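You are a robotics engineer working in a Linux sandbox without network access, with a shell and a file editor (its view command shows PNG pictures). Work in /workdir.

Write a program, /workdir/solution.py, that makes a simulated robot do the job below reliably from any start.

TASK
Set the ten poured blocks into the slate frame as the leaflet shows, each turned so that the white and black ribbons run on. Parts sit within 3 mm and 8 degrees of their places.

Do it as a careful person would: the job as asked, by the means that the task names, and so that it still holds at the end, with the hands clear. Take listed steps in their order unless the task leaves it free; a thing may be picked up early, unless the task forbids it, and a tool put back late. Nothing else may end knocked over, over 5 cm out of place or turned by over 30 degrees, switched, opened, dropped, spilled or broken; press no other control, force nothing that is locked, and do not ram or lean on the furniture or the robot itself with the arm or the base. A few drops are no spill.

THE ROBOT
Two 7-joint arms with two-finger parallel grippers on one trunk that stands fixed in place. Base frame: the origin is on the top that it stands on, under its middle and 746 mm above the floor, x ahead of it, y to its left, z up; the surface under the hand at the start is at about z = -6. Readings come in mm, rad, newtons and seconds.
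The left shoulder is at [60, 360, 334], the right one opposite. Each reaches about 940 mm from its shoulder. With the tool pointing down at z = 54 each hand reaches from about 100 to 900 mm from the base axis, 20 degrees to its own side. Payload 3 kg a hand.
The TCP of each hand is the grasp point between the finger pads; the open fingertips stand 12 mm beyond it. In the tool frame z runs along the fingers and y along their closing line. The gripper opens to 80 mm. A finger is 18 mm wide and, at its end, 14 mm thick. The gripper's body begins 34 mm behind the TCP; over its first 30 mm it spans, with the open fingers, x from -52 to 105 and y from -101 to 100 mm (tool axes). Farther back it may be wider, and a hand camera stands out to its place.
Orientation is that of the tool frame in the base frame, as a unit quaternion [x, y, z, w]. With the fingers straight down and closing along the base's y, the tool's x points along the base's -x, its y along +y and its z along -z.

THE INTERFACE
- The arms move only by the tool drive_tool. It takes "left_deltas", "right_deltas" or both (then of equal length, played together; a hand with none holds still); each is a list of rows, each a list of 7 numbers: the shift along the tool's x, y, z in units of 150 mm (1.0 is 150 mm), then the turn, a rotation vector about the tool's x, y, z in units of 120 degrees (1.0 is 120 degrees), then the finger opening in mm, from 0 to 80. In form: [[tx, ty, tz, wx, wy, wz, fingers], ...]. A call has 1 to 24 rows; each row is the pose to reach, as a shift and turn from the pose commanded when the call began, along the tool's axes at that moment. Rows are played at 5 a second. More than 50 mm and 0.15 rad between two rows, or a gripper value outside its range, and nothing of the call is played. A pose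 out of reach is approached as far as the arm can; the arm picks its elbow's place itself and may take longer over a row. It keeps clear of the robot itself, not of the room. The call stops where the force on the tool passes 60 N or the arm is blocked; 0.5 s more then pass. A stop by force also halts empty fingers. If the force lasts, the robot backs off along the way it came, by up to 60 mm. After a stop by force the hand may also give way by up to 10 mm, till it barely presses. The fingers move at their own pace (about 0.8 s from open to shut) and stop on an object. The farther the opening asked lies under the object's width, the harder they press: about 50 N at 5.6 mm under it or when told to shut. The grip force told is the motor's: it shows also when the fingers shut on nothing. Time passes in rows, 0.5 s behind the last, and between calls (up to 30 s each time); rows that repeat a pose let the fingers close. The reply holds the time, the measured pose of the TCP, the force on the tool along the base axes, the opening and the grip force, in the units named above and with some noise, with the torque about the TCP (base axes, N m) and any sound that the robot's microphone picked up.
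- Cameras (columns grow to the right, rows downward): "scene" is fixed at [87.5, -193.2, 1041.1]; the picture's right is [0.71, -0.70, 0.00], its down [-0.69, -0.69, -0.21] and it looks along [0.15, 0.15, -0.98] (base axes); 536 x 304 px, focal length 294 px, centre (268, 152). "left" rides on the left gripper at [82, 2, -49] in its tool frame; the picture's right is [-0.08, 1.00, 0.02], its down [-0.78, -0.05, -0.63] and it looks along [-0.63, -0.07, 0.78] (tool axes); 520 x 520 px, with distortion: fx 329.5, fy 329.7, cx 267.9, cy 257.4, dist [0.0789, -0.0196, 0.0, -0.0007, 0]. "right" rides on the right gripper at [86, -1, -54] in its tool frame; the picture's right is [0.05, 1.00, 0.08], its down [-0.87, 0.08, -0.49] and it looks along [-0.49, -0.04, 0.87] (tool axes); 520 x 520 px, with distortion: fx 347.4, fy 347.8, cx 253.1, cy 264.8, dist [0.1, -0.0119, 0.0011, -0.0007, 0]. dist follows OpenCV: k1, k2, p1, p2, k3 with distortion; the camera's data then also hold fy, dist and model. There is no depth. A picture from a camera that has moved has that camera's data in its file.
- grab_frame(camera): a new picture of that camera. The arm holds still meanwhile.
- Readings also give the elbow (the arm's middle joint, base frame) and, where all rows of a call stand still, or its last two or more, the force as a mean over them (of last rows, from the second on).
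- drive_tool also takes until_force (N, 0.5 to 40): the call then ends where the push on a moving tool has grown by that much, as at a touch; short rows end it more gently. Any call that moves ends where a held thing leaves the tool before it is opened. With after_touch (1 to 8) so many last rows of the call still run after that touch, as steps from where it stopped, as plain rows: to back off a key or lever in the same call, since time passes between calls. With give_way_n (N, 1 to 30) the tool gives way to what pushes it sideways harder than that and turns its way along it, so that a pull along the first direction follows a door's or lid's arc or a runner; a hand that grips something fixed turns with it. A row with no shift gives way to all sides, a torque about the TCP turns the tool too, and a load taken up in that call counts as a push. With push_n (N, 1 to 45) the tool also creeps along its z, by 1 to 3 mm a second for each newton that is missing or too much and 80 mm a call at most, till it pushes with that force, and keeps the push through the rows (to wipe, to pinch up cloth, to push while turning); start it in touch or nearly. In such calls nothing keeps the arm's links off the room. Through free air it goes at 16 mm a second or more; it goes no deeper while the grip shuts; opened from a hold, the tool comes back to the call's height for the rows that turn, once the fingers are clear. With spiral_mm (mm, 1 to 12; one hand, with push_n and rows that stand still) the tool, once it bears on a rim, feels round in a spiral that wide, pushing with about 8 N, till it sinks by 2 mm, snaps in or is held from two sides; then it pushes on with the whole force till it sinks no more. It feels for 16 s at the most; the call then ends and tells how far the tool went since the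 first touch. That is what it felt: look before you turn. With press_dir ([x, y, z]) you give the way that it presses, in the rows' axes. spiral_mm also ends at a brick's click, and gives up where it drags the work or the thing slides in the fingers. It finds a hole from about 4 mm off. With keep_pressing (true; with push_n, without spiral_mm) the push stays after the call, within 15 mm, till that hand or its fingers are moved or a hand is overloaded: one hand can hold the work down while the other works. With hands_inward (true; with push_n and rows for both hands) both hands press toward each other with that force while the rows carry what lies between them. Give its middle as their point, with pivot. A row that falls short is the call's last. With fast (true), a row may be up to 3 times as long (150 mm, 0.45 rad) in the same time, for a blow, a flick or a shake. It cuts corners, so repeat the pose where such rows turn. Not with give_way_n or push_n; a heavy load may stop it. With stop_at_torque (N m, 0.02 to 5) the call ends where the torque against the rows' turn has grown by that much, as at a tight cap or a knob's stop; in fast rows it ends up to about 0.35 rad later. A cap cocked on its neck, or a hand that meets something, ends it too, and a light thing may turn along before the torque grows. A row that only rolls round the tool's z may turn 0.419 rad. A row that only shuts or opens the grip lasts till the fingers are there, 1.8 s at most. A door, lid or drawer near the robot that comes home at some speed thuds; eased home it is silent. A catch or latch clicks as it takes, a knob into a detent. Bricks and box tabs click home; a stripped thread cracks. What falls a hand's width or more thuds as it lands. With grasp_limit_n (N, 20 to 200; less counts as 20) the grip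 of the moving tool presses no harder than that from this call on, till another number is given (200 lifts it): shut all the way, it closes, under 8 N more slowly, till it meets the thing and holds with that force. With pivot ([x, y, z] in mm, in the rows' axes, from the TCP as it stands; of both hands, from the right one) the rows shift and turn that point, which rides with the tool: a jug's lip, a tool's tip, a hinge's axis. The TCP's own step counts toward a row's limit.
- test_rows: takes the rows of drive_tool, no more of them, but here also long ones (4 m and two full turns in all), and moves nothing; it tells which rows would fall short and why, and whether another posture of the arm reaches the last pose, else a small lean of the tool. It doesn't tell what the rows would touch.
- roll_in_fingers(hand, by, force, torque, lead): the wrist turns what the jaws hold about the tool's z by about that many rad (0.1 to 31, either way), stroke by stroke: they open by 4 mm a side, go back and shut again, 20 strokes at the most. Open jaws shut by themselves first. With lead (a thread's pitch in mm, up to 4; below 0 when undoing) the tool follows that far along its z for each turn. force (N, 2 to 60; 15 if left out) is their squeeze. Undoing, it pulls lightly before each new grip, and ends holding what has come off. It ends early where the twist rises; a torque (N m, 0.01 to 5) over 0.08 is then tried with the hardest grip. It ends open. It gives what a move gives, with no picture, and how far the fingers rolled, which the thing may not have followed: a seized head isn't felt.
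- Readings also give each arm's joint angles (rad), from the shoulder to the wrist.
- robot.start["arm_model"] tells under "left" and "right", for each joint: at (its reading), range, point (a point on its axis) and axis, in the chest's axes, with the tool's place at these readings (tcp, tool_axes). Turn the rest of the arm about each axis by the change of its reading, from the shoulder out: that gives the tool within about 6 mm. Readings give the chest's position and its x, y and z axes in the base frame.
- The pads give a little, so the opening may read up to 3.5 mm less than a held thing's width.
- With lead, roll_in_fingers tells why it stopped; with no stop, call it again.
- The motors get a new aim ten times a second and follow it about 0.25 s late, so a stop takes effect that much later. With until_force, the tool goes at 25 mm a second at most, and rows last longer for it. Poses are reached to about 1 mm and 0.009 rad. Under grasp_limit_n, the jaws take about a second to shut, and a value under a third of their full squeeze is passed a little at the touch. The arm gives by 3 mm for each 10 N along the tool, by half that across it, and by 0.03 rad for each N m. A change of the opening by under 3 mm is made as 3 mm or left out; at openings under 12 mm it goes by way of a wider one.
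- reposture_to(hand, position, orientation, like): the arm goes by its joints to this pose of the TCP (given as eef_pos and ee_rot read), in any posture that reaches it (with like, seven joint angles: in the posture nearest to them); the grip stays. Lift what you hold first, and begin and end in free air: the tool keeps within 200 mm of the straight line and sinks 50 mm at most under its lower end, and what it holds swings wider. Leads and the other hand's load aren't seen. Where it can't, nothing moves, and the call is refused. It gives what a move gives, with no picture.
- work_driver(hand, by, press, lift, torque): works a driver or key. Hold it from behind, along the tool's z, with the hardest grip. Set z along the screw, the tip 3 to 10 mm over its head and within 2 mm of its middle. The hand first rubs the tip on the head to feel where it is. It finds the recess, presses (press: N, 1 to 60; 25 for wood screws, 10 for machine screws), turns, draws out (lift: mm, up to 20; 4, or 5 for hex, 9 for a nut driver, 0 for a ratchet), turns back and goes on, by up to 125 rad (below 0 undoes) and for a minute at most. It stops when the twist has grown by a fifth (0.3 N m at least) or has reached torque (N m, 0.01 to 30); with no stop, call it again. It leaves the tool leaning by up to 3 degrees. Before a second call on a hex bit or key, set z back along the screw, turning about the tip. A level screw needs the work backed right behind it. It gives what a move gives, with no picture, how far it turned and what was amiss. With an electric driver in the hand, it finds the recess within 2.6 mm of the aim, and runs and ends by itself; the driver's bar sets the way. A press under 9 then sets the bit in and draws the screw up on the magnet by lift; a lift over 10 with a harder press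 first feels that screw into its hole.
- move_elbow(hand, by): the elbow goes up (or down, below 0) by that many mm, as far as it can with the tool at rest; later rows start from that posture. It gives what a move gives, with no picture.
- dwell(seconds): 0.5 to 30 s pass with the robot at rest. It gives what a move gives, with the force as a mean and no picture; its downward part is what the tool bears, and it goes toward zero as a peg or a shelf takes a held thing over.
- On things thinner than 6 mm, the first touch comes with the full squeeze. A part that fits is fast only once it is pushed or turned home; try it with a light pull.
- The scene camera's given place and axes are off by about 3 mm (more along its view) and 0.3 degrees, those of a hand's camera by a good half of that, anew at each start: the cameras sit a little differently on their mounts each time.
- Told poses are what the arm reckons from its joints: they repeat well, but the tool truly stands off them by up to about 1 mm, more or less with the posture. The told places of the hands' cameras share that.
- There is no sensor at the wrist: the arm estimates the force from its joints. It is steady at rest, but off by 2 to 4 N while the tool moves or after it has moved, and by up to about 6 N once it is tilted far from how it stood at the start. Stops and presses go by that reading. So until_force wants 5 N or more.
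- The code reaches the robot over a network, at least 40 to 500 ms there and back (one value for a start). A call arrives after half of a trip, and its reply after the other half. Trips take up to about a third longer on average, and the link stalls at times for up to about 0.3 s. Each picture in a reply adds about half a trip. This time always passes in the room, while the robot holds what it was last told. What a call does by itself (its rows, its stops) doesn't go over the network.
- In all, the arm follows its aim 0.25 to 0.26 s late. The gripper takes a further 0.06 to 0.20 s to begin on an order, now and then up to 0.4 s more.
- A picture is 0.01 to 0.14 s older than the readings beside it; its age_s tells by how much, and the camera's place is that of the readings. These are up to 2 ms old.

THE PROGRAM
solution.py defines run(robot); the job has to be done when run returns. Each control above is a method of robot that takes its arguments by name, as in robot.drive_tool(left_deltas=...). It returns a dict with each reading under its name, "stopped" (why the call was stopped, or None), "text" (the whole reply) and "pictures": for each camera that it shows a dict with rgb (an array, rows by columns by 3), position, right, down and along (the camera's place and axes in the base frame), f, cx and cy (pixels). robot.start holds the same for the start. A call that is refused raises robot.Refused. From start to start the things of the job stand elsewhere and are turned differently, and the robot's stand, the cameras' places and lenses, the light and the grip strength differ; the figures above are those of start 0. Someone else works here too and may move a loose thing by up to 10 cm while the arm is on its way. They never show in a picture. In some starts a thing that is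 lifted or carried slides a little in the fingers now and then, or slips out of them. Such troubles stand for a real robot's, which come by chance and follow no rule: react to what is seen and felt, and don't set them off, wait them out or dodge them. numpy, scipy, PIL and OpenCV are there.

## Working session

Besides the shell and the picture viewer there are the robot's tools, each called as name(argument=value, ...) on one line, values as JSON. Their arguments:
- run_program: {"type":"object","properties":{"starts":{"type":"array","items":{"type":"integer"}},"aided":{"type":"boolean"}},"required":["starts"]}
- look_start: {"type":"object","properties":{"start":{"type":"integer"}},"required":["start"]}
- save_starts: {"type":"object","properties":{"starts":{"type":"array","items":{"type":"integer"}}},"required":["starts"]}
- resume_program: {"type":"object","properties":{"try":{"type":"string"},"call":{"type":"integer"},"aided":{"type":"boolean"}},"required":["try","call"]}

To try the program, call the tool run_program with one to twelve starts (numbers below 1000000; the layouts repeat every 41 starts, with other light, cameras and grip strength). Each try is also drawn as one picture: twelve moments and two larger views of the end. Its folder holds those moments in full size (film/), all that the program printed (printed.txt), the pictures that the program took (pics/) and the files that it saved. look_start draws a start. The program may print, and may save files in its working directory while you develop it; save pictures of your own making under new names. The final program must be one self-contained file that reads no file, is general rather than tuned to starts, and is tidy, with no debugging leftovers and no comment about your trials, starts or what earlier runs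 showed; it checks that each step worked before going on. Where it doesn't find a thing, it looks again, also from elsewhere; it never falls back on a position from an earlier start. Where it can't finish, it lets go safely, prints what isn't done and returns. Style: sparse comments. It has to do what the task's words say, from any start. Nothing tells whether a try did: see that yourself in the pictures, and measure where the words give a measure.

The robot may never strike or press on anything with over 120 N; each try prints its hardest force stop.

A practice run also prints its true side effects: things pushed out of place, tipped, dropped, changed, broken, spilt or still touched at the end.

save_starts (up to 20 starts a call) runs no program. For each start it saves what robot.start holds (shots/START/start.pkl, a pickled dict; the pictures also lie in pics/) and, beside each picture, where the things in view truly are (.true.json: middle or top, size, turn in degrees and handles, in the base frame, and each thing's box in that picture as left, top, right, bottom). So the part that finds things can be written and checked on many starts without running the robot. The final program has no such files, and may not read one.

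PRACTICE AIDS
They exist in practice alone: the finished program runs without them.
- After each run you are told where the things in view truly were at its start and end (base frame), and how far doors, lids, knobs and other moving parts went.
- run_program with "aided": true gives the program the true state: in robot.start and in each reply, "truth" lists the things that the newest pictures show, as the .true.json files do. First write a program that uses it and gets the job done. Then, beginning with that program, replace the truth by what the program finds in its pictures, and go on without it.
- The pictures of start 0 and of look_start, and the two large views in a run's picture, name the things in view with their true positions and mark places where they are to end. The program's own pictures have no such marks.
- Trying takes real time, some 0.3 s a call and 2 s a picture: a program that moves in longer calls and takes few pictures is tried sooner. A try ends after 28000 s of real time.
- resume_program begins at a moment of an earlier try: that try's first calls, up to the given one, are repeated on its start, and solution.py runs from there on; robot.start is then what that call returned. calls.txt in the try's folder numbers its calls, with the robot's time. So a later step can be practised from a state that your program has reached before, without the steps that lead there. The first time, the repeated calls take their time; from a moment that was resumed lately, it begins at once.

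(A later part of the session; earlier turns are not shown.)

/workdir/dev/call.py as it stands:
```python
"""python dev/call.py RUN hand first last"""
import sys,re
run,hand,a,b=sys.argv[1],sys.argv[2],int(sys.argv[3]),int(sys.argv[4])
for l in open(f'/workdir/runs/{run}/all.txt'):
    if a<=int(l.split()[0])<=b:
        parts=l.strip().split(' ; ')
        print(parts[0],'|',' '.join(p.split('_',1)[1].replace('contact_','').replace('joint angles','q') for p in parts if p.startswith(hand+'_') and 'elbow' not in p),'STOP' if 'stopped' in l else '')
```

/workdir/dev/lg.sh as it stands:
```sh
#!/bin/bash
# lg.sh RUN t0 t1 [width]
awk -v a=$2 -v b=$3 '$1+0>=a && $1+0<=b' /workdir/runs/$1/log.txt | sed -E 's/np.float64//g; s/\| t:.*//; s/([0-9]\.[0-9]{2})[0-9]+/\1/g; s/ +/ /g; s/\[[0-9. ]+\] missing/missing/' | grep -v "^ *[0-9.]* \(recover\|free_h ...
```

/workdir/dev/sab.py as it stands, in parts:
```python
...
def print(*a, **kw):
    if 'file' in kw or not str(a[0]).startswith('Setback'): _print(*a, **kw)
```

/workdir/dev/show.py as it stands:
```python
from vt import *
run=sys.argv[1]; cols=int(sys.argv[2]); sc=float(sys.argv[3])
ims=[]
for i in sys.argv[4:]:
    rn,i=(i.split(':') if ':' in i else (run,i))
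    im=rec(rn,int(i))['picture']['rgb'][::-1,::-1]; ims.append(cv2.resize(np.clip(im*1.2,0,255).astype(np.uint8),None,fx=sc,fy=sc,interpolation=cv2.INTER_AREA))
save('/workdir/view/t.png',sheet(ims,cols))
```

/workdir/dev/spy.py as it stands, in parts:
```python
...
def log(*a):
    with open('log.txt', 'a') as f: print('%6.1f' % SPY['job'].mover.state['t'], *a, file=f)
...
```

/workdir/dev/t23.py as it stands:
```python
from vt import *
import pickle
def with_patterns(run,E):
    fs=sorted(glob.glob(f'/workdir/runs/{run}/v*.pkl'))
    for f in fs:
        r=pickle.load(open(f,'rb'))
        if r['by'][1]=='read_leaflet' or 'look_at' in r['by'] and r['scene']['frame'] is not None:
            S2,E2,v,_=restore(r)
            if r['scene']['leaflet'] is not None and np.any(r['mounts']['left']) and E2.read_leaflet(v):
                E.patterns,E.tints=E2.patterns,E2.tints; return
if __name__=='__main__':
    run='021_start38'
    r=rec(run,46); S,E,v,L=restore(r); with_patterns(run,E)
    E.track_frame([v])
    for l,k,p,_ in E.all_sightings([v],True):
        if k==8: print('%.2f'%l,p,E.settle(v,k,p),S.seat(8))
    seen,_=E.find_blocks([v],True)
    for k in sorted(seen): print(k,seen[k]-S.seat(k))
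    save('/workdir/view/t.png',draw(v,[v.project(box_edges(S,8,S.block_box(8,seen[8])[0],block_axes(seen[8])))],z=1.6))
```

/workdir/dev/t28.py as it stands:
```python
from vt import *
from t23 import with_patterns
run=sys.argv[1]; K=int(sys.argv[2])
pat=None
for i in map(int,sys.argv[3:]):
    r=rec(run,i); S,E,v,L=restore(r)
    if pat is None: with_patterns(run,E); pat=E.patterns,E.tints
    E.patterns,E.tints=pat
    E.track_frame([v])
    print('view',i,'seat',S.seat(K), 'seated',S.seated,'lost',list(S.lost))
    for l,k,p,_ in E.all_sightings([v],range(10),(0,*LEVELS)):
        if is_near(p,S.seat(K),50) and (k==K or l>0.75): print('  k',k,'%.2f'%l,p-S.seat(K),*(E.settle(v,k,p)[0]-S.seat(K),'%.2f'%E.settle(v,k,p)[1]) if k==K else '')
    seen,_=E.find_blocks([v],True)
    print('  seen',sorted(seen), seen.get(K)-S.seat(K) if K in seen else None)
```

run_program(starts=[62,60,7,24], aided=true)

```text
start 62: the program ran to its end; ended at 1236 s after 804 calls; force stops 0; side effects: none; picture: runs/033_start62/film.png
truly, at the start (base frame, mm): slate frame middle [387.0, 263.0, 3.0], turned 144.0 degrees; low purple block middle [521.0, 452.0, 3.0], turned 10.0 degrees; tall purple block middle [497.0, 93.0, 10.0], turned -140.0 degrees; tall blue block middle [148.0, 21.0, 10.0], turned -27.0 degrees; low blue block middle [252.0, 91.0, 3.0], turned -152.0 degrees; low green block middle [279.0, -129.0, 3.0], turned 109.0 degrees; tall green block middle [364.0, -30.0, 10.0], turned -105.0 degrees; tall yellow block middle [676.0, 230.0, 10.0], turned -169.0 degrees; low yellow block middle [681.0, 435.0, 3.0], turned 163.0 degrees; low red block middle [618.0, 338.0, 3.0], turned -41.0 degrees; tall red block middle [801.0, 307.0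, 10.0], turned 152.0 degrees; leaflet middle [574.0, -96.0, 117.0], turned -141.0 degrees
truly, at the end (base frame, mm): slate frame middle [387.0, 263.0, 3.0], turned 143.0 degrees; low purple block middle [456.0, 168.0, 14.0], turned 143.0 degrees; tall purple block middle [489.0, 213.0, 22.0], turned 143.0 degrees; tall blue block middle [411.0, 201.0, 22.0], turned 143.0 degrees; low blue block middle [443.0, 246.0, 14.0], turned 144.0 degrees; low green block middle [366.0, 235.0, 14.0], turned 144.0 degrees; tall green block middle [399.0, 280.0, 22.0], turned 144.0 degrees; tall yellow block middle [320.0, 269.0, 22.0], turned 143.0 degrees; low yellow block middle [353.0, 313.0, 14.0], turned 143.0 degrees; low red block middle [275.0, 301.0, 14.0], turned 144.0 degrees; tall red block middle [309.0, 347.0, 22.0], turned 144.0 degrees
All ten blocks sit in the frame as the leaflet shows.
t 1236 cpu 144 pics 160

start 60: the program ran to its end; ended at 1733 s after 948 calls; force stops 0; side effects: none; picture: runs/033_start60/film.png
truly, at the start (base frame, mm): slate frame middle [360.0, -26.0, 2.0], turned -83.0 degrees; low purple block middle [295.0, 237.0, 1.0], turned 44.0 degrees; tall purple block middle [239.0, -223.0, 8.0], turned -14.0 degrees; tall blue block middle [401.0, -292.0, 8.0], turned 85.0 degrees; low blue block middle [222.0, 149.0, 1.0], turned -78.0 degrees; low green block middle [266.0, -313.0, 1.0], turned 137.0 degrees; tall green block middle [223.0, 18.0, 8.0], turned 175.0 degrees; tall yellow block middle [149.0, 77.0, 8.0], turned -97.0 degrees; low yellow block middle [126.0, -45.0, 1.0], turned -130.0 degrees; low red block middle [405.0, 184.0, 1.0], turned -176.0 degrees; tall red block middle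 [476.0, 392.0, 8.0], turned 104.0 degrees; leaflet middle [598.0, -33.0, 130.0], turned -94.0 degrees
truly, at the end (base frame, mm): slate frame middle [360.0, -26.0, 2.0], turned -83.0 degrees; low purple block middle [380.0, 82.0, 12.0], turned -83.0 degrees; tall purple block middle [327.0, 76.0, 19.0], turned -83.0 degrees; tall blue block middle [387.0, 30.0, 19.0], turned -83.0 degrees; low blue block middle [334.0, 24.0, 12.0], turned -83.0 degrees; low green block middle [394.0, -22.0, 12.0], turned -84.0 degrees; tall green block middle [341.0, -29.0, 19.0], turned -82.0 degrees; tall yellow block middle [399.0, -75.0, 19.0], turned -83.0 degrees; low yellow block middle [347.0, -81.0, 12.0], turned -83.0 degrees; low red block middle [407.0, -126.0, 12.0], turned -83.0 degrees; tall red block middle [355.0, -133.0, 19.0], turned -83.0 degrees
All ten blocks sit in the frame as the leaflet shows.
t 1733 cpu 185 pics 188

start 7: the program ran to its end; ended at 1333 s after 822 calls; force stops 0; side effects: none; picture: runs/033_start7/film.png
truly, at the start (base frame, mm): slate frame middle [416.0, 218.0, 9.0], turned -133.0 degrees; low purple block middle [578.0, 342.0, 8.0], turned -2.0 degrees; tall purple block middle [547.0, 181.0, 16.0], turned 57.0 degrees; tall blue block middle [181.0, -44.0, 16.0], turned 65.0 degrees; low blue block middle [680.0, 309.0, 8.0], turned -2.0 degrees; low green block middle [93.0, 229.0, 8.0], turned -2.0 degrees; tall green block middle [182.0, 115.0, 16.0], turned -78.0 degrees; tall yellow block middle [465.0, 64.0, 16.0], turned -121.0 degrees; low yellow block middle [229.0, 294.0, 8.0], turned 0.0 degrees; low red block middle [414.0, 460.0, 8.0], turned -78.0 degrees; tall red block middle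 [309.0, 63.0, 16.0], turned -76.0 degrees; leaflet middle [628.0, -25.0, 143.0], turned -135.0 degrees
truly, at the end (base frame, mm): slate frame middle [416.0, 218.0, 9.0], turned -133.0 degrees; low purple block middle [512.0, 271.0, 19.0], turned -133.0 degrees; tall purple block middle [473.0, 307.0, 26.0], turned -133.0 degrees; tall blue block middle [475.0, 234.0, 26.0], turned -133.0 degrees; low blue block middle [437.0, 269.0, 19.0], turned -133.0 degrees; low green block middle [439.0, 195.0, 19.0], turned -133.0 degrees; tall green block middle [402.0, 231.0, 26.0], turned -133.0 degrees; tall yellow block middle [404.0, 157.0, 26.0], turned -134.0 degrees; low yellow block middle [366.0, 194.0, 19.0], turned -133.0 degrees; low red block middle [369.0, 120.0, 19.0], turned -133.0 degrees; tall red block middle [331.0, 156.0, 26.0], turned -134.0 degrees
All ten blocks sit in the frame as the leaflet shows.
t 1333 cpu 156 pics 168

start 24: the program ran to its end; ended at 1514 s after 958 calls; force stops 0; side effects: none; picture: runs/033_start24/film.png
truly, at the start (base frame, mm): slate frame middle [238.0, -71.0, 6.0], turned 177.0 degrees; low purple block middle [325.0, 64.0, 6.0], turned 134.0 degrees; tall purple block middle [438.0, 153.0, 13.0], turned 171.0 degrees; tall blue block middle [292.0, -207.0, 13.0], turned -48.0 degrees; low blue block middle [495.0, 227.0, 6.0], turned 146.0 degrees; low green block middle [180.0, 173.0, 6.0], turned 123.0 degrees; tall green block middle [199.0, -190.0, 13.0], turned -51.0 degrees; tall yellow block middle [321.0, -378.0, 13.0], turned 33.0 degrees; low yellow block middle [184.0, -273.0, 6.0], turned 88.0 degrees; low red block middle [347.0, -266.0, 6.0], turned -132.0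 degrees; tall red block middle [277.0, 310.0, 13.0], turned -162.0 degrees; leaflet middle [599.0, -158.0, 126.0], turned -93.0 degrees
truly, at the end (base frame, mm): slate frame middle [239.0, -71.0, 6.0], turned 177.0 degrees; low purple block middle [339.0, -108.0, 16.0], turned 177.0 degrees; tall purple block middle [343.0, -56.0, 23.0], turned 177.0 degrees; tall blue block middle [289.0, -105.0, 23.0], turned 177.0 degrees; low blue block middle [291.0, -54.0, 16.0], turned 177.0 degrees; low green block middle [237.0, -102.0, 16.0], turned 177.0 degrees; tall green block middle [239.0, -51.0, 23.0], turned 178.0 degrees; tall yellow block middle [186.0, -100.0, 23.0], turned 177.0 degrees; low yellow block middle [188.0, -49.0, 16.0], turned 176.0 degrees; low red block middle [135.0, -98.0, 16.0], turned 177.0 degrees; tall red block middle [137.0, -46.0, 23.0], turned 178.0 degrees
All ten blocks sit in the frame as the leaflet shows.
t 1514 cpu 192 pics 199
```

```bash
cd /workdir; for s in 62 60 7 24; do echo == $s; grep "!!" runs/033_start$s/log.txt | grep -v "practice drop" | cut -c1-150; done; python dev/rep2.py 033_start60 | head -30
```

```text
== 62
 459.0 !! work the right hand fell short: stopped in row 6 (right hand): the held thing left the tool; the commanded pose is now the measured one | t:
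 515.3 !! work the right hand fell short: out of reach | t: 515.3 ; left_eef_pos: [342.2, 257.2, 522.3] ; left_ee_rot: [0.136, 0.967, 0.045, -0.212] ;
== 60
 310.8 !! pick the low green block was not caught | t: 310.8 ; left_eef_pos: [235.9, -109.0, 79.9] ; left_ee_rot: [0.475, 0.752, 0.243, -0.387] ; left
 890.1 !! confirm the low blue block does not sit right | t: 890.1 ; left_eef_pos: [342.0, 257.0, 522.0] ; left_ee_rot: [0.138, 0.967, 0.046, -0.211] 
== 7
 830.3 !! confirm the low purple block does not sit right | t: 830.3 ; left_eef_pos: [522.6, 250.1, 125.2] ; left_ee_rot: [0.556, 0.817, 0.087, -0.126
== 24
 342.2 !! pick the low blue block was not caught | t: 342.2 ; left_eef_pos: [243.3, -56.9, 72.2] ; left_ee_rot: [0.715, 0.683, 0.11, -0.102] ; left_co
 564.5 !! confirm the low green block does not sit right | t: 564.5 ; left_eef_pos: [236.8, -127.6, 126.5] ; left_ee_rot: [0.885, 0.439, 0.134, -0.07]
1293.0 !! pick the right hand fell short: stopped in row 2 (right hand): the arm was blocked (arm near the robot's body); the commanded pose is now th
== 033_start60
   292.0 find_stray [[v34 v35 v36] [224. -84. 16.51]] -> True  4:[225.16 -86.99 -9.18 -2.71 0.01 3.15] err[-40.84 226.01 -1. 67.68] tilt0
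   307.1 force left pick g  [ 235.8 -109.4 12.4 -1.13 0.95] [-1.8, -3.2, -2.2] [ 0.91 1.01 0.35 1.47 -0.2 1.66 0.21]
   310.8 !! pick the low green block was not caught 
   672.6 pick [0 T(74 right [2, 0, 0, False] 59 False)] -> False
   890.1 !! confirm the low blue block does not sit right 
   1149.1 find_stray [[v123 v124 v125] [332.32 27.46 -8.79 4.89 0. 0. ]] -> True  9:[ 220. -100. -8.79 9.55 0. 0. ] err[ 0. 2. -0.6 0.32] tilt0 3:[334.28 24.72 1.93 -1.45 0. 0. ] err[ 0.28 0.72 -1.26 -0.
   1399.1 find_stray [[v148 v149 v150] [336.99 21.89 2.27 4.54 0. 0. ]] -> False 
   1576.6 find_stray [[v168 v169 v170] [370.14 75.95 2.16 4.71 0. 0. ]] -> False 
   good: 14@2 0@-10 90@-8 0@-9 12@2 0@-9 19@2 0@-9 0@20 0@-8 90@-8 0@-8 180@-9 90@-9 0@-9
```

```bash
cd /workdir; f() { dev/lg.sh $1 $2 $3 175 | grep -v "lumps\|find_blocks \[\[\]\]\|track_frame"; echo; }; f 033_start7 790 831; f 033_start24 520 565; f 033_start60 845 891
```

```text
 790.4 pick [6 T(17 right [1, 0, 0, False] 58 False)] -> True 
 797.0 DROP 6 frame [349.39 211.39 96.24 -1.2 0. ] [315.0, 270.0, 16.0] tilt 0
 797.0 !! work practice drop 6 
 803.6 LOST 6 [315.0, 270.0, 16.0] tilt 0
 803.6 find_blocks [[v96 v97] True] -> S[0.88 0.88 0.73 0.73 0.70 0.71 0.78 0.78] missing [6]
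 809.2 find_blocks [[v98] True] -> S[0.68 0.69 0.46 0.47 0.59 0.54 0.68 0.65] missing [6]
 812.7 find_blocks [[v99] True] -> S[0.52 0.52 0.89 0.90 0.72 0.76 0.75 0.77] missing [6]
 817.9 find_blocks [[v100] True] -> S[0.73 0.73 0.83 0.80 0.66 0.70 0.83 0.83] missing [6]
 821.5 find_blocks [[v101] True] -> S[0.65 0.62 0.54 0.48 0.61 0.62 0.73 0.81] missing [6]
 825.6 find_blocks [[v102] True] -> S[0.57 0.60 0.75 0.75 0.54 0.52 0.75 0.75] missing [6]
 830.3 find_blocks [[v103] True] -> S[0.81 0.81 0.63 0.62 0.60 0.63] missing [6]
 830.3 !! confirm the low purple block does not sit right 

 523.2 pick [9 T(75 right [2, 0.3, 0, False] 58 False)] -> True 
 530.5 DROP 9 frame [248.66 -82.64 94.11 -0.13 0. ] [261.0, -88.0, 40.0] tilt 0
 530.5 !! work practice drop 9 
 536.7 LOST 9 [261.0, -88.0, 40.0] tilt 0
 536.7 find_blocks [[v65 v66] True] -> S[0.64 0.64 0.68 0.67 0.59 0.64 0.65 0.66] missing [9]
 543.1 find_blocks [[v67] True] -> S[0.64 0.65 0.87 0.82 0.81 0.83 0.86 0.87] missing [9]
 546.5 find_blocks [[v68] True] -> S[0.61 0.61 0.44 0.49 0.52 0.52 0.66 0.65] missing [9]
 552.0 find_blocks [[v69] True] -> S[0.67 0.67 0.69 0.69 0.70 0.70 0.67 0.68] missing [9]
 555.4 find_blocks [[v70] True] -> S[0.56 0.54 0.51 0.55 0.36 0.45 0.55 0.54] missing [9]
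 559.6 find_blocks [[v71] True] -> S[0.73 0.73 0.62 0.64 0.32 0.30 0.40 0.41] missing [9]
 564.5 find_blocks [[v72] True] -> S[0.67 0.65 0.69 0.63 0.60 0.62 0.65 0.65] missing [9]
 564.5 !! confirm the low green block does not sit right 

 847.2 LOST 9 [321.0, 10.0, 37.0] tilt 0
 847.2 find_blocks [[v84 v85] True] -> S[0.66 0.66 0.69 0.71 0.80 0.80 0.73 0.73] missing [9]
 856.5 find_blocks [[v86] True] -> S[0.80 0.80 0.82 0.76 0.61 0.62 0.79 0.80] missing [9]
 863.7 find_blocks [[v87] True] -> S[0.79 0.79 0.56 0.61 0.69 0.66 0.79 0.79] missing [9]
 871.4 find_blocks [[v88] True] -> S[0.65 0.65 0.92 0.93 0.79 0.81 0.92 0.90] missing [9]
 880.0 find_blocks [[v89] True] -> S[0.50 0.61 0.67 0.70 0.62 0.62 0.66 0.68] missing [9]
 884.8 find_blocks [[v90] True] -> S[0.60 0.61 0.59 0.60 0.60 0.61 0.39 0.42] missing [9]
 890.1 find_blocks [[v91] True] -> S[0.43 0.47 0.46 0.62 0.65 0.67 0.65 0.67] missing [9]
 890.1 !! confirm the low blue block does not sit right 
```

```bash
cd /workdir/dev; python t28.py 033_start7 0 98 101 102 103 | cut -c1-150; python show.py 033_start7 3 0.8 98 99 100 101 102 103
```

```text
view 98 seat [511.36 270.97  10.31   3.96   0.     0.  ] seated {0, 3, 4, 7, 8, 9} lost [6]
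  seen [1, 3, 4, 7, 8, 9] None
view 101 seat [511.28 271.31  10.4    3.96   0.     0.  ] seated {3, 4, 7, 8, 9} lost [6]
  seen [1, 4] None
view 102 seat [511.56 271.31  10.44   3.96   0.     0.  ] seated {3, 4, 7, 8, 9} lost [6]
  seen [1, 3] None
view 103 seat [511.36 270.83  10.53   3.95   0.     0.  ] seated {3, 4, 7, 8, 9} lost [6]
  seen [1, 4] None
```

View /workdir/view/t.png

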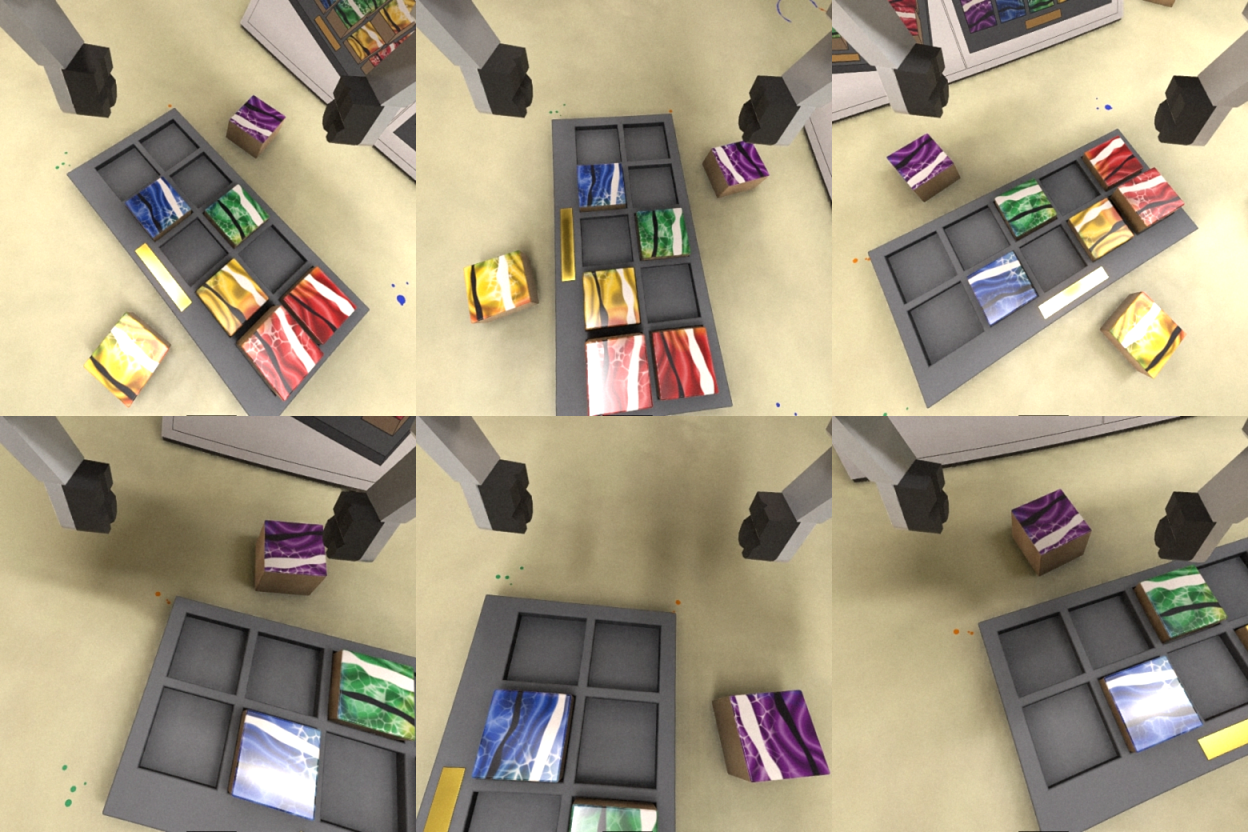

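```bash
cd /workdir; grep -n "confirm \[0\|pick \[0\|DROP 0\|LOST 0\|!!" runs/033_start7/log.txt | cut -c1-140; dev/lg.sh 033_start7 830 900 175 | grep -v "lumps\|find_blocks \[\[\]\]\|track_frame" | head -30
```

```text
12:  74.9 !! work practice drop 8 | t: 74.9 ; left_eef_pos: [398.0, 316.5, 95.2] ; left_ee_rot: [0.951, 0.305, 0.048, -0.017] ; left_contact
48: 151.2 !! work practice drop 7 | t: 151.2 ; left_eef_pos: [342.2, 256.9, 522.0] ; left_ee_rot: [0.137, 0.967, 0.045, -0.212] ; left_conta
118: 344.0 !! work practice drop 4 | t: 344.0 ; left_eef_pos: [475.8, 53.3, 90.8] ; left_ee_rot: [0.473, 0.88, 0.025, -0.043] ; left_contact
168: 455.0 !! work practice drop 3 | t: 455.0 ; left_eef_pos: [549.5, 282.4, 86.1] ; left_ee_rot: [0.989, 0.077, 0.123, -0.006] ; left_conta
237: 617.6 pick [0 T(63 left [3, 0, 0, False] 58 False)] -> True  
238: 624.2 DROP 0 pocket [401.26 232.91  92.7   -2.33   0.  ] [402.0, 231.0, 19.0] tilt 0
239: 624.2 !! work practice drop 0 | t: 624.2 ; left_eef_pos: [400.9, 233.8, 91.8] ; left_ee_rot: [0.919, 0.394, 0.003, 0.0] ; left_contact_
241: 631.0 LOST 0 [402.0, 231.0, 19.0] tilt 0
269: 697.6 pick [0 T(28 right [1, 0, 0, False] 58 False)] -> True  
279: 717.0 confirm [0 right] -> None  
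314: 797.0 !! work practice drop 6 | t: 797.0 ; left_eef_pos: [342.3, 256.9, 522.1] ; left_ee_rot: [0.137, 0.967, 0.045, -0.212] ; left_cont
328: 830.3 !! confirm the low purple block does not sit right | t: 830.3 ; left_eef_pos: [522.6, 250.1, 125.2] ; left_ee_rot: [0.556, 0.817,
363: 916.0 pick [0 T(71 left [2, 0, 0, False] 58 False)] -> True  
370: 928.2 confirm [0 left] -> None  
416:1030.7 !! work practice drop 2 | t: 1030.7 ; left_eef_pos: [358.1, 95.8, 104.3] ; left_ee_rot: [0.884, 0.398, 0.224, -0.099] ; left_cont
485:1202.9 !! work practice drop 1 | t: 1202.9 ; left_eef_pos: [342.2, 257.0, 521.8] ; left_ee_rot: [0.139, 0.967, 0.045, -0.211] ; left_con
 830.3 find_blocks [[v103] True] -> S[0.81 0.81 0.63 0.62 0.60 0.63] missing [6]
 830.3 !! confirm the low purple block does not sit right 
 833.6 inspect [[[v96 v97]]] -> None {3, 4, 7, 8, 9}
 833.6 find_blocks [[v96 v97]] -> S[0.78 0.78 0.69 0.70 0.78 0.79] missing [0, 6]
 837.7 find_blocks [[v104]] -> S[0.79 0.77] missing [0, 6]
 850.8 find_blocks [[v104 v105]] -> S[0.79 0.77] missing [0, 6]
 857.1 find_blocks [[v104 v105 v106]] -> S[0.79 0.77] missing [0, 6]
 857.1 find_stray [[v104 v105 v106] [315.53 269.37 0.24 4.19 0. 0. ]] -> True S[0.60 0.60 0.61 0.60 0.49 0.54 0.48 0.46] 6:[314.86 269.98 0.42 -2.1 0. 0. ] err[-0.14 -0.02 0.3
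 857.1 search_at [[328. 260. 25.24]] -> [[315.53 269.37 0.24 4.19 0. 0. ] [315.53 269.37 0.24 4.19 0. 0. ] [315.53 272.32 0.24 4.19 0. 0. ] [368.58 304.74 0.24 0.7 0. 0. ] [30
 872.5 find_blocks [[v107]] -> S[0.66 0.66 0.78 0.80] missing [0]
 876.7 find_blocks [[v107 v108]] -> S[0.66 0.66 0.78 0.80] missing [0]
 876.7 search_at [[368.58 304.74 0.24 0.7 0. 0. ]] -> [] 
 879.9 find_blocks [[v109]] -> S[0.76 0.77] missing [0]
 882.8 find_blocks [[v109 v110]] -> S[0.76 0.77] missing [0]
 882.8 search_at [[510.96 271.49 10.58 3.96 0. 0. ]] -> [[795.89 455.03 0.24 5.59 0. 0. ]] 
 889.2 find_blocks [[v111]] -> S[] missing [0]
 893.9 find_blocks [[v111 v112]] -> S[] missing [0]
 899.5 find_blocks [[v111 v112 v113]] -> S[] missing [0]
 899.5 find_stray [[v111 v112 v113] [ 356.79 -184.47 0.24 3.14 0. 0. ]] -> True S[0.61 0.61 0.63 0.61 0.62 0.60 0.58 0.60] 0:[ 354.78 -183.21 0.28 3.11 0. 0. ] err[-0.22 -0.21
 899.5 search_at [[ 356.79 -184.47 0.24 3.14 0. 0. ]] -> [[ 356.79 -184.47 0.24 3.14 0. 0. ] [ 353.84 -181.52 0.24 3.14 0. 0. ] [ 476. -236. 25.24]] 
```

```bash
cd /workdir; dev/lg.sh 033_start7 680 790 215 | grep -v "lumps\|find_blocks \[\[\]\]" | head -50
```

```text
 684.7 lower [[280. -60. -0.2 3.96 0. 0. ]] -> None 
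 684.7 set_down [[280. -60. -0.2 3.96 0. 0. ]] -> None 
 687.4 agreed -> T(28 right [1, 0, 0, False] 58 False) 
 691.4 locate_block [v84 0] -> True S[0.67 0.67] [402.45 231.49 11.8 -0.73 0. 0. ]err[0.45 0.49 1.44 0.2 ] tilt0
 697.6 pick [0 T(28 right [1, 0, 0, False] 58 False)] -> True 
 700.9 locate_load [v85 L(0 [ 0.74 0.13 14.05] [-0.9 -0.41 1.2 ])] -> True S[0.68 0.70 0.68 0.70] err[0.2 0.02 0.75 0.83] tilt0
 700.9 track_frame [[v85]] -> True S[0.80 0.80 0.54 0.31 0.39 0.64] [415.86 217.86 226.59 0.73 44.21] err[-0.14 -0.14 -0.42]
 706.8 press_home [right [511.18 270.15 33.76 -0.74 0.01]] -> -0.16 [ 0.02 -0.15 -0.16 -0. 0. ][0.8, -1.0, -1.4]
 709.6 find_blocks [[v86] True] -> S[0.51 0.63 0.62 0.61 0.45 0.45] missing []
 709.6 locate_block [v86 0] -> True S[0.51 0.63 0.62 0.61 0.45 0.45] [539.83 242.29 44.39 -2.33 0. 0. ]err[ 31.83 -26.71 -20.97 -0.53] tilt0
 709.6 track_frame [[v86]] -> True S[0.68 0.68 0.53 0.32 0.38 0.62] [415.81 217.76 226.59 0.6 44.21] err[-0.19 -0.24 -0.42]
 717.0 find_blocks [[v87] True] -> S[0.59 0.60] missing []
 717.0 locate_block [v87 0] -> True S[0.59 0.60 0.87 0.86] [509.28 273.08 11. -2.33 0. 0. ]err[ 178.28 522.08 -489.36 -61.24] tilt24
 717.0 track_frame [[v87]] -> True S[0.87 0.87 0.67 0.28 0.43 0.61] [416.54 218.14 226.62 0.27 44.21] err[ 0.54 0.14 -0.4 ]
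 717.0 confirm [0 right] -> None 
 720.2 agreed -> T(38 right [2, 0.3, 0, False] 58 False) 
 720.2 STOP 439 drive_tool drive<drive<move<pick None ['heard: thud, thud']
 725.3 find_blocks [[v88] False] -> S[0.55 0.55] missing []
 725.3 locate_block [v88 4] -> True S[0.55 0.55] [280.41 -58.95 0.31 -2.33 0. 0. ]err[0.41 1.05 0.95 0.25] tilt0
 732.5 pick [4 T(38 right [2, 0.3, 0, False] 58 False)] -> True 
 735.2 locate_load [v89 L(4 [-1.74 -0.32 13.3 ] [-0.22 0.67 0.05])] -> True S[0.60 0.63 0.61 0.63] err[ 0.32 0.94 0.79 -0.55] tilt0
 735.2 track_frame [[v89]] -> True S[0.83 0.83 0.65 0.26 0.55 0.38] [416.66 218.04 226.68 0.52 44.21] err[ 0.66 0.04 -0.34]
 740.3 press_home [right [441.47 197.53 32.75 0.82 0.29]] -> 3.15 [-0.47 -0.63 3.15 -0. -0. ][1.3, -2.1, -0.7]
 742.9 find_blocks [[v90] True] -> S[0.76 0.77 0.52 0.51 0.45 0.45 0.50 0.51] missing []
 742.9 locate_block [v90 4] -> True S[0.76 0.77 0.52 0.51 0.45 0.45 0.50 0.51] [440.07 195.27 11.12 -2.34 0. 0. ]err[ 0.07 0.27 0.76 -0.88] tilt0
 742.9 track_frame [[v90]] -> True S[0.85 0.85 0.64 0.24 0.68 0.43] [416.41 218.07 226.66 0.52 44.21] err[ 0.41 0.07 -0.35]
 742.9 confirm [4 right] -> None 
 746.8 agreed -> T(46 right [2, 0, 0, False] 58 False) 
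 750.3 find_blocks [[v91] False] -> S[0.75 0.74] missing []
 750.3 locate_block [v91 9] -> True S[0.75 0.74] [308.93 63.05 1.14 -1.32 0. 0. ]err[-0.07 0.05 1.03 0.19] tilt0
 757.2 pick [9 T(46 right [2, 0, 0, False] 58 False)] -> True 
 759.9 locate_load [v92 L(9 [-0.3 -0.04 17.72] [ 0.32 -0.37 -0.34])] -> True S[0.58 0.58 0.57 0.58] err[-0.22 0.37 0.88 -0.64] tilt0
 759.9 track_frame [[v92]] -> True S[0.84 0.84 0.30 0.44 0.52 0.23] [416.82 218.66 226.63 0.6 44.21] err[ 0.82 0.66 -0.39]
 766.3 press_home [right [331.42 156.55 44.56 0.81 0.01]] -> 7.04 [-0.32 -0.15 7.04 0. -0. ][0.1, -2.9, 0.7]
 767.4 locate_load [v93 L(9 [-0.79 0.16 17.62] [ 0.34 -0.34 -0.32])] -> True S[0.59 0.59 0.59 0.59] err[ 0.07 0.32 0.88 -0.67] tilt1
 767.4 track_frame [[v93]] -> True S[0.82 0.82 0.34 0.41 0.51 0.20] [416.15 217.76 226.6 0.72 44.21] err[ 0.15 -0.24 -0.42]
 773.4 press_home [right [331.13 155.85 44.57 0.81 0.01]] -> 0.83 [ 0.07 -0.15 0.83 -0. 0. ][-0.9, -1.3, 0.0]
 776.1 find_blocks [[v94] True] -> S[0.56 0.58 0.83 0.82 0.57 0.57 0.79 0.80] missing []
 776.1 locate_block [v94 9] -> True S[0.56 0.58 0.83 0.82 0.57 0.57 0.79 0.80] [331.14 155.73 11.46 -2.32 0. 0. ]err[ 0.14 -0.27 1.36 -0.2 ] tilt0
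 776.1 track_frame [[v94]] -> True S[0.86 0.86 0.40 0.39 0.47 0.28] [417.05 218.56 226.61 0.53 44.21] err[ 1.05 0.56 -0.41]
 776.1 confirm [9 right] -> None 
 779.9 agreed -> T(17 right [1, 0, 0, False] 58 False) 
 784.0 find_blocks [[v95] False] -> S[0.73 0.73] missing []
 784.0 locate_block [v95 6] -> True S[0.73 0.73] [458.35 61.53 0.38 -2.13 0. 0. ]err[ 0.35 -0.47 0.27 -0.15] tilt0
```

```bash
cd /workdir; grep -n "" runs/033_start7/calls.txt | sed -n 415,440p | cut -c1-150; python dev/call.py 033_start7 right 418 432 | cut -c1-200; cd dev; python show.py 033_start7 3 0.9 84 85 86
```

```text
415:415 687.4 s reposture_to
416:416 687.7 s test_rows
417:417 691.4 s drive_tool
418:418 691.6 s grab_frame
419:419 692.9 s drive_tool
420:420 694.6 s drive_tool
421:421 696.1 s drive_tool
422:422 697.6 s drive_tool
423:423 697.8 s test_rows
424:424 700.9 s drive_tool
425:425 701.1 s grab_frame
426:426 702.7 s drive_tool
427:427 703.6 s drive_tool
428:428 704.5 s drive_tool
429:429 706.8 s drive_tool
430:430 708.1 s drive_tool
431:431 709.6 s drive_tool
432:432 709.8 s grab_frame
433:433 713.6 s reposture_to
434:434 713.9 s test_rows
435:435 717.0 s drive_tool
436:436 717.2 s grab_frame
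437:437 720.2 s reposture_to
438:438 722.1 s test_rows
439:439 725.3 s drive_tool
440:440 725.5 s grab_frame
419 drive_tool drive<drive<move<pick t: 692.9 | eef_pos: [402.8, 232.0, 51.5] ee_rot: [-0.409, 0.912, 0.004, 0.001] force: [0.8, -1.6, -1.0] moment: [0.28, 0.0, -0.07] opening: 58.0 finger_force: 0.0 
420 drive_tool drive<drive<pick t: 694.6 | eef_pos: [403.0, 231.0, 33.3] ee_rot: [-0.409, 0.912, -0.001, 0.0] force: [-1.0, -1.8, 0.0] moment: [0.3, -0.11, -0.07] opening: 58.0 finger_force: 0.1 q: [0
421 drive_tool set_fingers<pick<pick t: 696.1 | eef_pos: [403.0, 231.1, 33.4] ee_rot: [-0.409, 0.912, -0.002, 0.001] force: [-0.1, -1.8, -0.7] mean force: [-0.18, -1.86, -0.33] moment: [0.27, -0.02, -
422 drive_tool drive<drive<move<pick t: 697.6 | eef_pos: [402.4, 231.6, 75.7] ee_rot: [-0.409, 0.912, -0.002, 0.001] force: [2.3, -1.8, -2.8] moment: [0.28, 0.17, -0.12] opening: 43.2 finger_force: 57
424 drive_tool drive<drive<move<carry t: 700.9 | eef_pos: [511.7, 271.4, 75.8] ee_rot: [0.366, 0.93, 0.0, -0.002] force: [1.5, -2.4, -0.8] moment: [0.25, 0.16, -0.07] opening: 43.2 finger_force: 57.3 
426 drive_tool drive<drive<move<insert t: 702.7 | eef_pos: [510.8, 270.4, 47.9] ee_rot: [0.364, 0.931, 0.004, -0.004] force: [0.1, -0.9, -0.7] moment: [0.27, 0.03, -0.03] opening: 43.2 finger_force: 5
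427 drive_tool drive<drive<move<insert t: 703.6 | eef_pos: [511.5, 270.5, 45.5] ee_rot: [0.361, 0.933, 0.0, -0.002] force: [1.0, -0.9, 0.7] moment: [0.28, 0.1, -0.06] opening: 43.2 finger_force: 57.6 
428 drive_tool drive<drive<move<insert t: 704.5 | eef_pos: [510.6, 269.7, 44.6] ee_rot: [0.36, 0.933, 0.001, -0.002] force: [1.2, -2.3, 0.2] moment: [0.43, 0.13, -0.02] opening: 43.2 finger_force: 57.
429 drive_tool drive<drive<press_home t: 706.8 | eef_pos: [511.2, 270.0, 33.6] ee_rot: [0.361, 0.933, -0.001, -0.006] force: [0.8, -1.0, -1.4] moment: [0.18, 0.06, -0.06] opening: 43.2 finger_force: 5
430 drive_tool set_fingers<let_go<insert<transfer t: 708.1 | eef_pos: [511.3, 270.2, 33.9] ee_rot: [0.36, 0.933, 0.002, -0.007] force: [1.8, -1.4, 0.1] mean force: [1.32, -1.13, -0.49] moment: [0.28, 
431 drive_tool drive<drive<move<let_go t: 709.6 | eef_pos: [511.7, 270.4, 88.9] ee_rot: [0.36, 0.933, 0.002, -0.007] force: [0.4, -1.6, -0.2] moment: [0.2, -0.04, -0.16] opening: 51.2 finger_force: 0.
```

View /workdir/view/t.png

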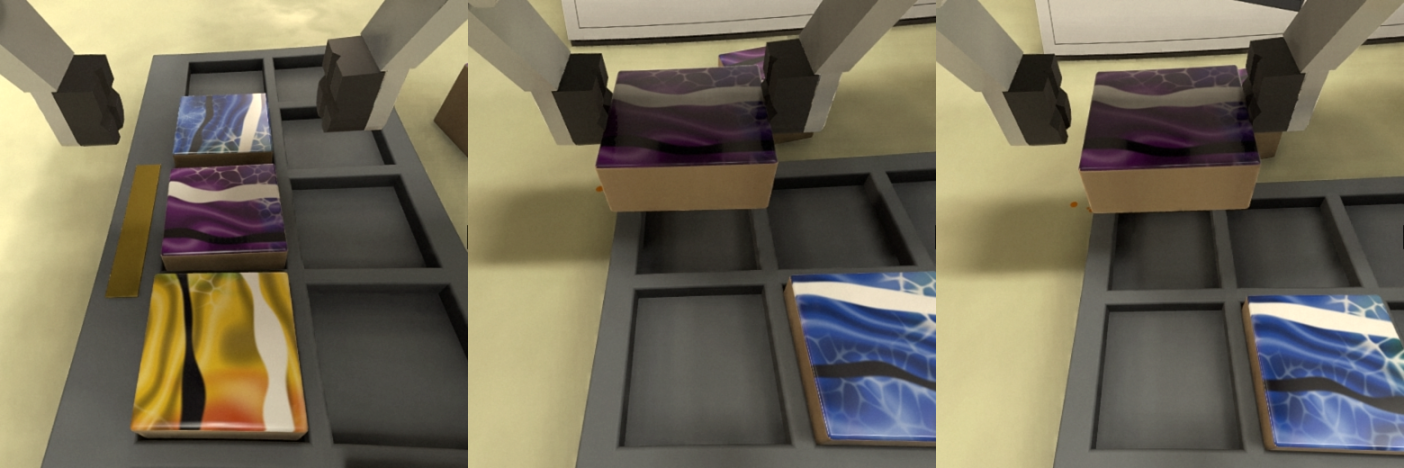

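```bash
cd /workdir; python - <<'E'
import glob,re
n=0
for f in sorted(glob.glob('runs/*/log.txt')):
    L=open(f).read().split('\n'); after=False
    for l in L:
        if 'press_home' in l: after=True
        elif after and 'locate_load' in l: after=False
        elif after and 'locate_block' in l:
            after=False; n+=1
            m=re.search(r'err\[([^\]]*)\]',l)
            if m:
                e=[float(x) for x in m.group(1).split()]
                if max(map(abs,e[:3]))>8: print(f,l[:40],e)
print(n)
E
grep -l "thud" runs/*/log.txt | wc -l; grep -c "thud" runs/02[0-8]*/log.txt | grep -v ":0"; python dev/call.py 033_start7 right 430 431 | cut -c150-420
```

```text
runs/015_start10/log.txt  235.1 locate_block [v27 4] -> True S[0. [-3.49, -7.74, 9.12, -0.53]
runs/015_start15/log.txt  121.7 locate_block [v20 4] -> True S[0. [-2.6, 8.62, 10.41, 0.16]
runs/015_start33/log.txt  198.0 locate_block [v26 4] -> True S[0. [-2.47, 7.62, 9.31, 1.07]
runs/016_start24/log.txt  373.6 locate_block [v44 2] -> True S[0. [4.99, -1.51, 8.34, 0.49]
runs/021_start6/log.txt  288.5 locate_block [v33 0] -> True S[0. [-1.06, 2.03, 10.55, 0.49]
runs/022_start5/log.txt  606.1 locate_block [v76 5] -> True S[0. [104.1, -421.41, 10.28, 179.55]
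runs/022_start5/log.txt  649.1 locate_block [v80 2] -> True S[0. [176.32, 67.18, 10.16, 60.37]
runs/022_start5/log.txt  709.7 locate_block [v87 1] -> True S[0. [-126.24, 415.9, 9.26, -178.63]
runs/033_start7/log.txt  709.6 locate_block [v86 0] -> True S[0. [31.83, -26.71, -20.97, -0.53]
598
2
1] mean force: [1.32, -1.13, -0.49] moment: [0.28, 0.16, -0.08] opening: 51.2 finger_force: 0.0 q: [0.953, 1.154, -0.009, 1.007, 0.028, 0.981, 1.67] 
 [0.2, -0.04, -0.16] opening: 51.2 finger_force: 0.0 q: [0.953, 1.049, -0.01, 1.056, 0.028, 1.038, 1.67] 
```

```bash
cd /workdir; dev/lg.sh 022_start5 575 652 190 | grep -v "lumps\|find_blocks" | head -24; tail -3 runs/022_start5/printed.txt; cat dev/spy.py | sed -n 30,110p
```

```text
 576.8 lower [[360. 280. -4.68 7.97 0. ]] -> None 
 578.9 agreed -> None 
 578.9 agreed -> T(45 right [0, 0, 0, False] 59 False) 
 585.7 locate_block [v74 5] -> True S[0.72 0.73] [360.13 280.06 -5.83 1.69 0. ]err[ 128.13 -200.94 -1.7 -0.38] tilt0
 592.9 pick [5 T(45 right [0, 0, 0, False] 59 False)] -> True 
 599.0 locate_load [v75 L(5 [ 0.39 0.04 15.89] [ 0.13 -0.1 0.15])] -> True S[0.61 0.60 0.64 0.64] err[ 103.52 -421.39 55.61 179.19] tilt0
 599.0 track_frame [[v75]] -> True S[0.88 0.88] [355.21 60.77 276.48 -5.14 44.88] err[ 1.21 -0.23 -0.54]
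 603.7 press_home [right [335.68 58.14 37.38 -1.46 0. ]] -> 0.42 [ 0.32 0.26 0.42 0. -0. ][-2.2, 1.9, 1.2]
 606.1 locate_block [v76 5] -> True S[0.45 0.40 0.73 0.73 0.92 0.95 0.74 0.75] [336.1 59.59 6.15 -1.46 0. ]err[ 104.1 -421.41 10.28 179.55] tilt0
 606.1 track_frame [[v76]] -> True S[0.90 0.90] [355.29 60.69 276.55 -5.22 44.88] err[ 1.29 -0.31 -0.47]
 606.1 confirm [5 right] -> None 
 621.2 agreed -> None 
 621.2 agreed -> T(59 right [2, 0, 0, False] 59 False) 
 629.3 locate_block [v77 2] -> True S[0.66 0.66] [207.24 51.78 -5.96 -2.51 0. ]err[ 1.24 1.78 -1.83 0.09] tilt0
 636.0 pick [2 T(59 right [2, 0, 0, False] 59 False)] -> True 
 638.5 locate_load [v78 L(2 [ 0.01 0.75 21.14] [ 0.03 -1.5 0.02])] -> True S[0.46 0.55 0.67 0.68] err[175.48 67.2 50.06 60.31] tilt0
 640.0 locate_load [v79 L(2 [-0.22 0.5 21.16] [ 0.11 -1.46 0.03])] -> True S[0.63 0.63 0.63 0.63] err[175.01 67.56 110.14 60.31] tilt0
 640.0 track_frame [[v78 v79]] -> True S[0.75 0.75] [354.7 61.62 276.46 -5.54 44.88] err[ 0.7 0.62 -0.56]
 646.1 press_home [right [381.98 117.94 42.25 1.68 0.03]] -> 0.35 [ 0.22 0.66 0.35 0. -0. ][-2.6, 0.6, 5.0]
 649.1 locate_block [v80 2] -> True S[0.61 0.63 0.67 0.72 0.61 0.62 0.70 0.71] [382.32 117.18 6.03 -1.46 0. ]err[176.32 67.18 10.16 60.37] tilt0
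 649.1 track_frame [[v80]] -> True S[0.91 0.91] [354.72 61.45 276.48 -5.55 44.88] err[ 0.72 0.45 -0.55]
 649.1 confirm [2 right] -> None 
Setback: none of the blocks [6] can be found and reached
Not done: these blocks are not set: tall yellow
t 1267 cpu 138 pics 174
        return r
    setattr(cls, name, g)
_fit = fit_edges
def fit_edges(*a, **kw):
    r = _fit(*a, **kw); SPY['support'].append(float(r[1])); return r
def _take(self, hand, state):
    r = self.robot.grab_frame(camera=hand); p = r['pictures'][hand]
    v = View(p, hand, state, self.mounts[hand]); v.n = SPY['n']; SPY['n'] += 1
    SPY['truth'].update({t['name']: t for t in r.get('truth', [])})
    J = SPY['job']
    pickle.dump(dict(hand=hand, picture=p, state={k: x for k, x in state.items() if k not in ('pictures', 'text', 'truth')}, truth=dict(SPY['truth']),
                     by=[sys._getframe(i).f_code.co_name for i in (2, 3)], k=J.attempt and J.attempt[0], scene={k: copy(x) for k, x in vars(self.scene).items()},
                     mounts={h: m.copy() for h, m in self.mounts.items()}, certainty=self.certainty.copy(),
                     load=J.load and {**vars(J.load), 'grip': vars(J.load.grip)}), open('v%03d.pkl' % v.n, 'wb'))
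    return v
Eyes.take = _take
def berr(k):
    t, S = SPY['truth'].get(NAMES[k]), SPY['job'].scene
    if not t or k not in S.blocks: return ''
    return 'err%s tilt%s' % (np.r_[S.block_box(k)[0] - t['centre'], 57.3 * wrap(S.blocks[k][3] - np.radians(t['yaw']))], t['tilt'])
def ferr(*a):
    t, S = SPY['truth'].get('slate frame'), SPY['job'].scene
    if S.frame is None: return ''
    return '%s' % np.r_[S.frame[:2], S.frame[2] * 57.3, S.table, S.unit] + ('' if not t else ' err%s' % np.r_[S.frame[:2] - t['centre'][:2], 57.3 * wrap(S.frame[2] - np.radians(t['yaw']))])
spy(Eyes, 'find_leaflet', lambda e, *a: e.scene.leaflet); spy(Eyes, 'read_leaflet'); spy(Eyes, 'find_frame', ferr); spy(Eyes, 'track_frame', ferr)
spy(Eyes, 'calibrate', lambda e, *a: ferr() + str([m * [1, 1, 1, 1e3, 1e3, 1e3] for m in e.mounts.values()]))
spy(Eyes, 'find_blocks', lambda e, *a: str(e.certainty) + ' missing ' + str([k for k in range(10) if k not in e.scene.blocks]), result=False)
spy(Eyes, 'locate_block', lambda e, v, k: str(e.scene.blocks.get(k)) + berr(k)); spy(Eyes, 'locate_load', lambda e, v, l: berr(l.k))
spy(Eyes, 'lumps'); spy(Eyes, 'find_stray', lambda e, *a: ' '.join(f'{k}:{p} {berr(k)}' for k, p in e.scene.blocks.items() if not e.certainty[k])); spy(Job, 'set_down'); spy(Job, 'search_at'); spy(Job, 'put_back')
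spy(Job, 'agreed', args=False); spy(Job, 'pick'); spy(Job, 'confirm'); spy(Job, 'inspect', lambda j, *a: j.scene.seated); spy(Job, 'free_hands'); spy(Job, 'lower'); spy(Job, 'work'); spy(Job, 'recover')
spy(Job, 'press_home', lambda j, h, s: str(j.mover.pose(h) - s) + str(j.mover.state[h + '_contact_force']))
_is_at = Mover.is_at
def is_at(self, hand, pose, tolerance=4):
    r = _is_at(self, hand, pose, tolerance)
    if not r and tolerance == 4 and sys._getframe(1).f_lineno != SPY['last']:
        m = self.pose(hand) - pose; m[3:] = wrap(m[3:]) * 57.3
        log('miss', hand, sys._getframe(2).f_code.co_name, sys._getframe(3).f_code.co_name, pose, m, self.joints(hand), self.state[hand + '_contact_force'])
    return r
Mover.is_at = is_at
_drive = Mover.drive
def drive(self, hand, *a, **kw):
    r = _drive(self, hand, *a, **kw)
    f = np.linalg.norm(self.state[hand + '_contact_force'])
    if f > 10 or (self.state['stopped'] and sys._getframe(1).f_code.co_name not in ('press_home', 'lower')):
        log('force', hand, sys._getframe(1).f_code.co_name, sys._getframe(2).f_code.co_name, self.state['stopped'], self.pose(hand), self.state[hand + '_contact_force'], self.joints(hand))
    return r
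Mover.drive = drive
class Tap:
    def __init__(self, robot): self._r, self._n = robot, 0
    def __getattr__(self, name):
        f = getattr(self._r, name)
        if name in ('start', 'Refused') or not callable(f): return f
        def g(**kw):
            self._n += 1
            r = f(**kw)
            if name not in ('grab_frame', 'test_rows'):
                chain = '<'.join(sys._getframe(i).f_code.co_name for i in range(1, 6) if sys._getframe(i).f_code.co_name not in ('g',))
                with open('all.txt', 'a') as o: print(self._n, name, chain, r['text'].replace('\n', ' ; '), file=o)
                if r['stopped'] and 'until_force' not in kw or 'sound' in r['text'] or 'heard' in r['text']:
                    log('STOP', self._n, name, chain, r['stopped'], [l for l in r['text'].split('\n') if 'sound' in l or 'heard' in l])
            return r
        return g
def run(robot):
    SPY['job'] = J = Job(Tap(robot)); t0 = time.process_time()
    try: J.run()
    finally: print('t %.0f cpu %.0f pics %d' % (J.mover.state['t'], time.process_time() - t0, SPY['n']))
```

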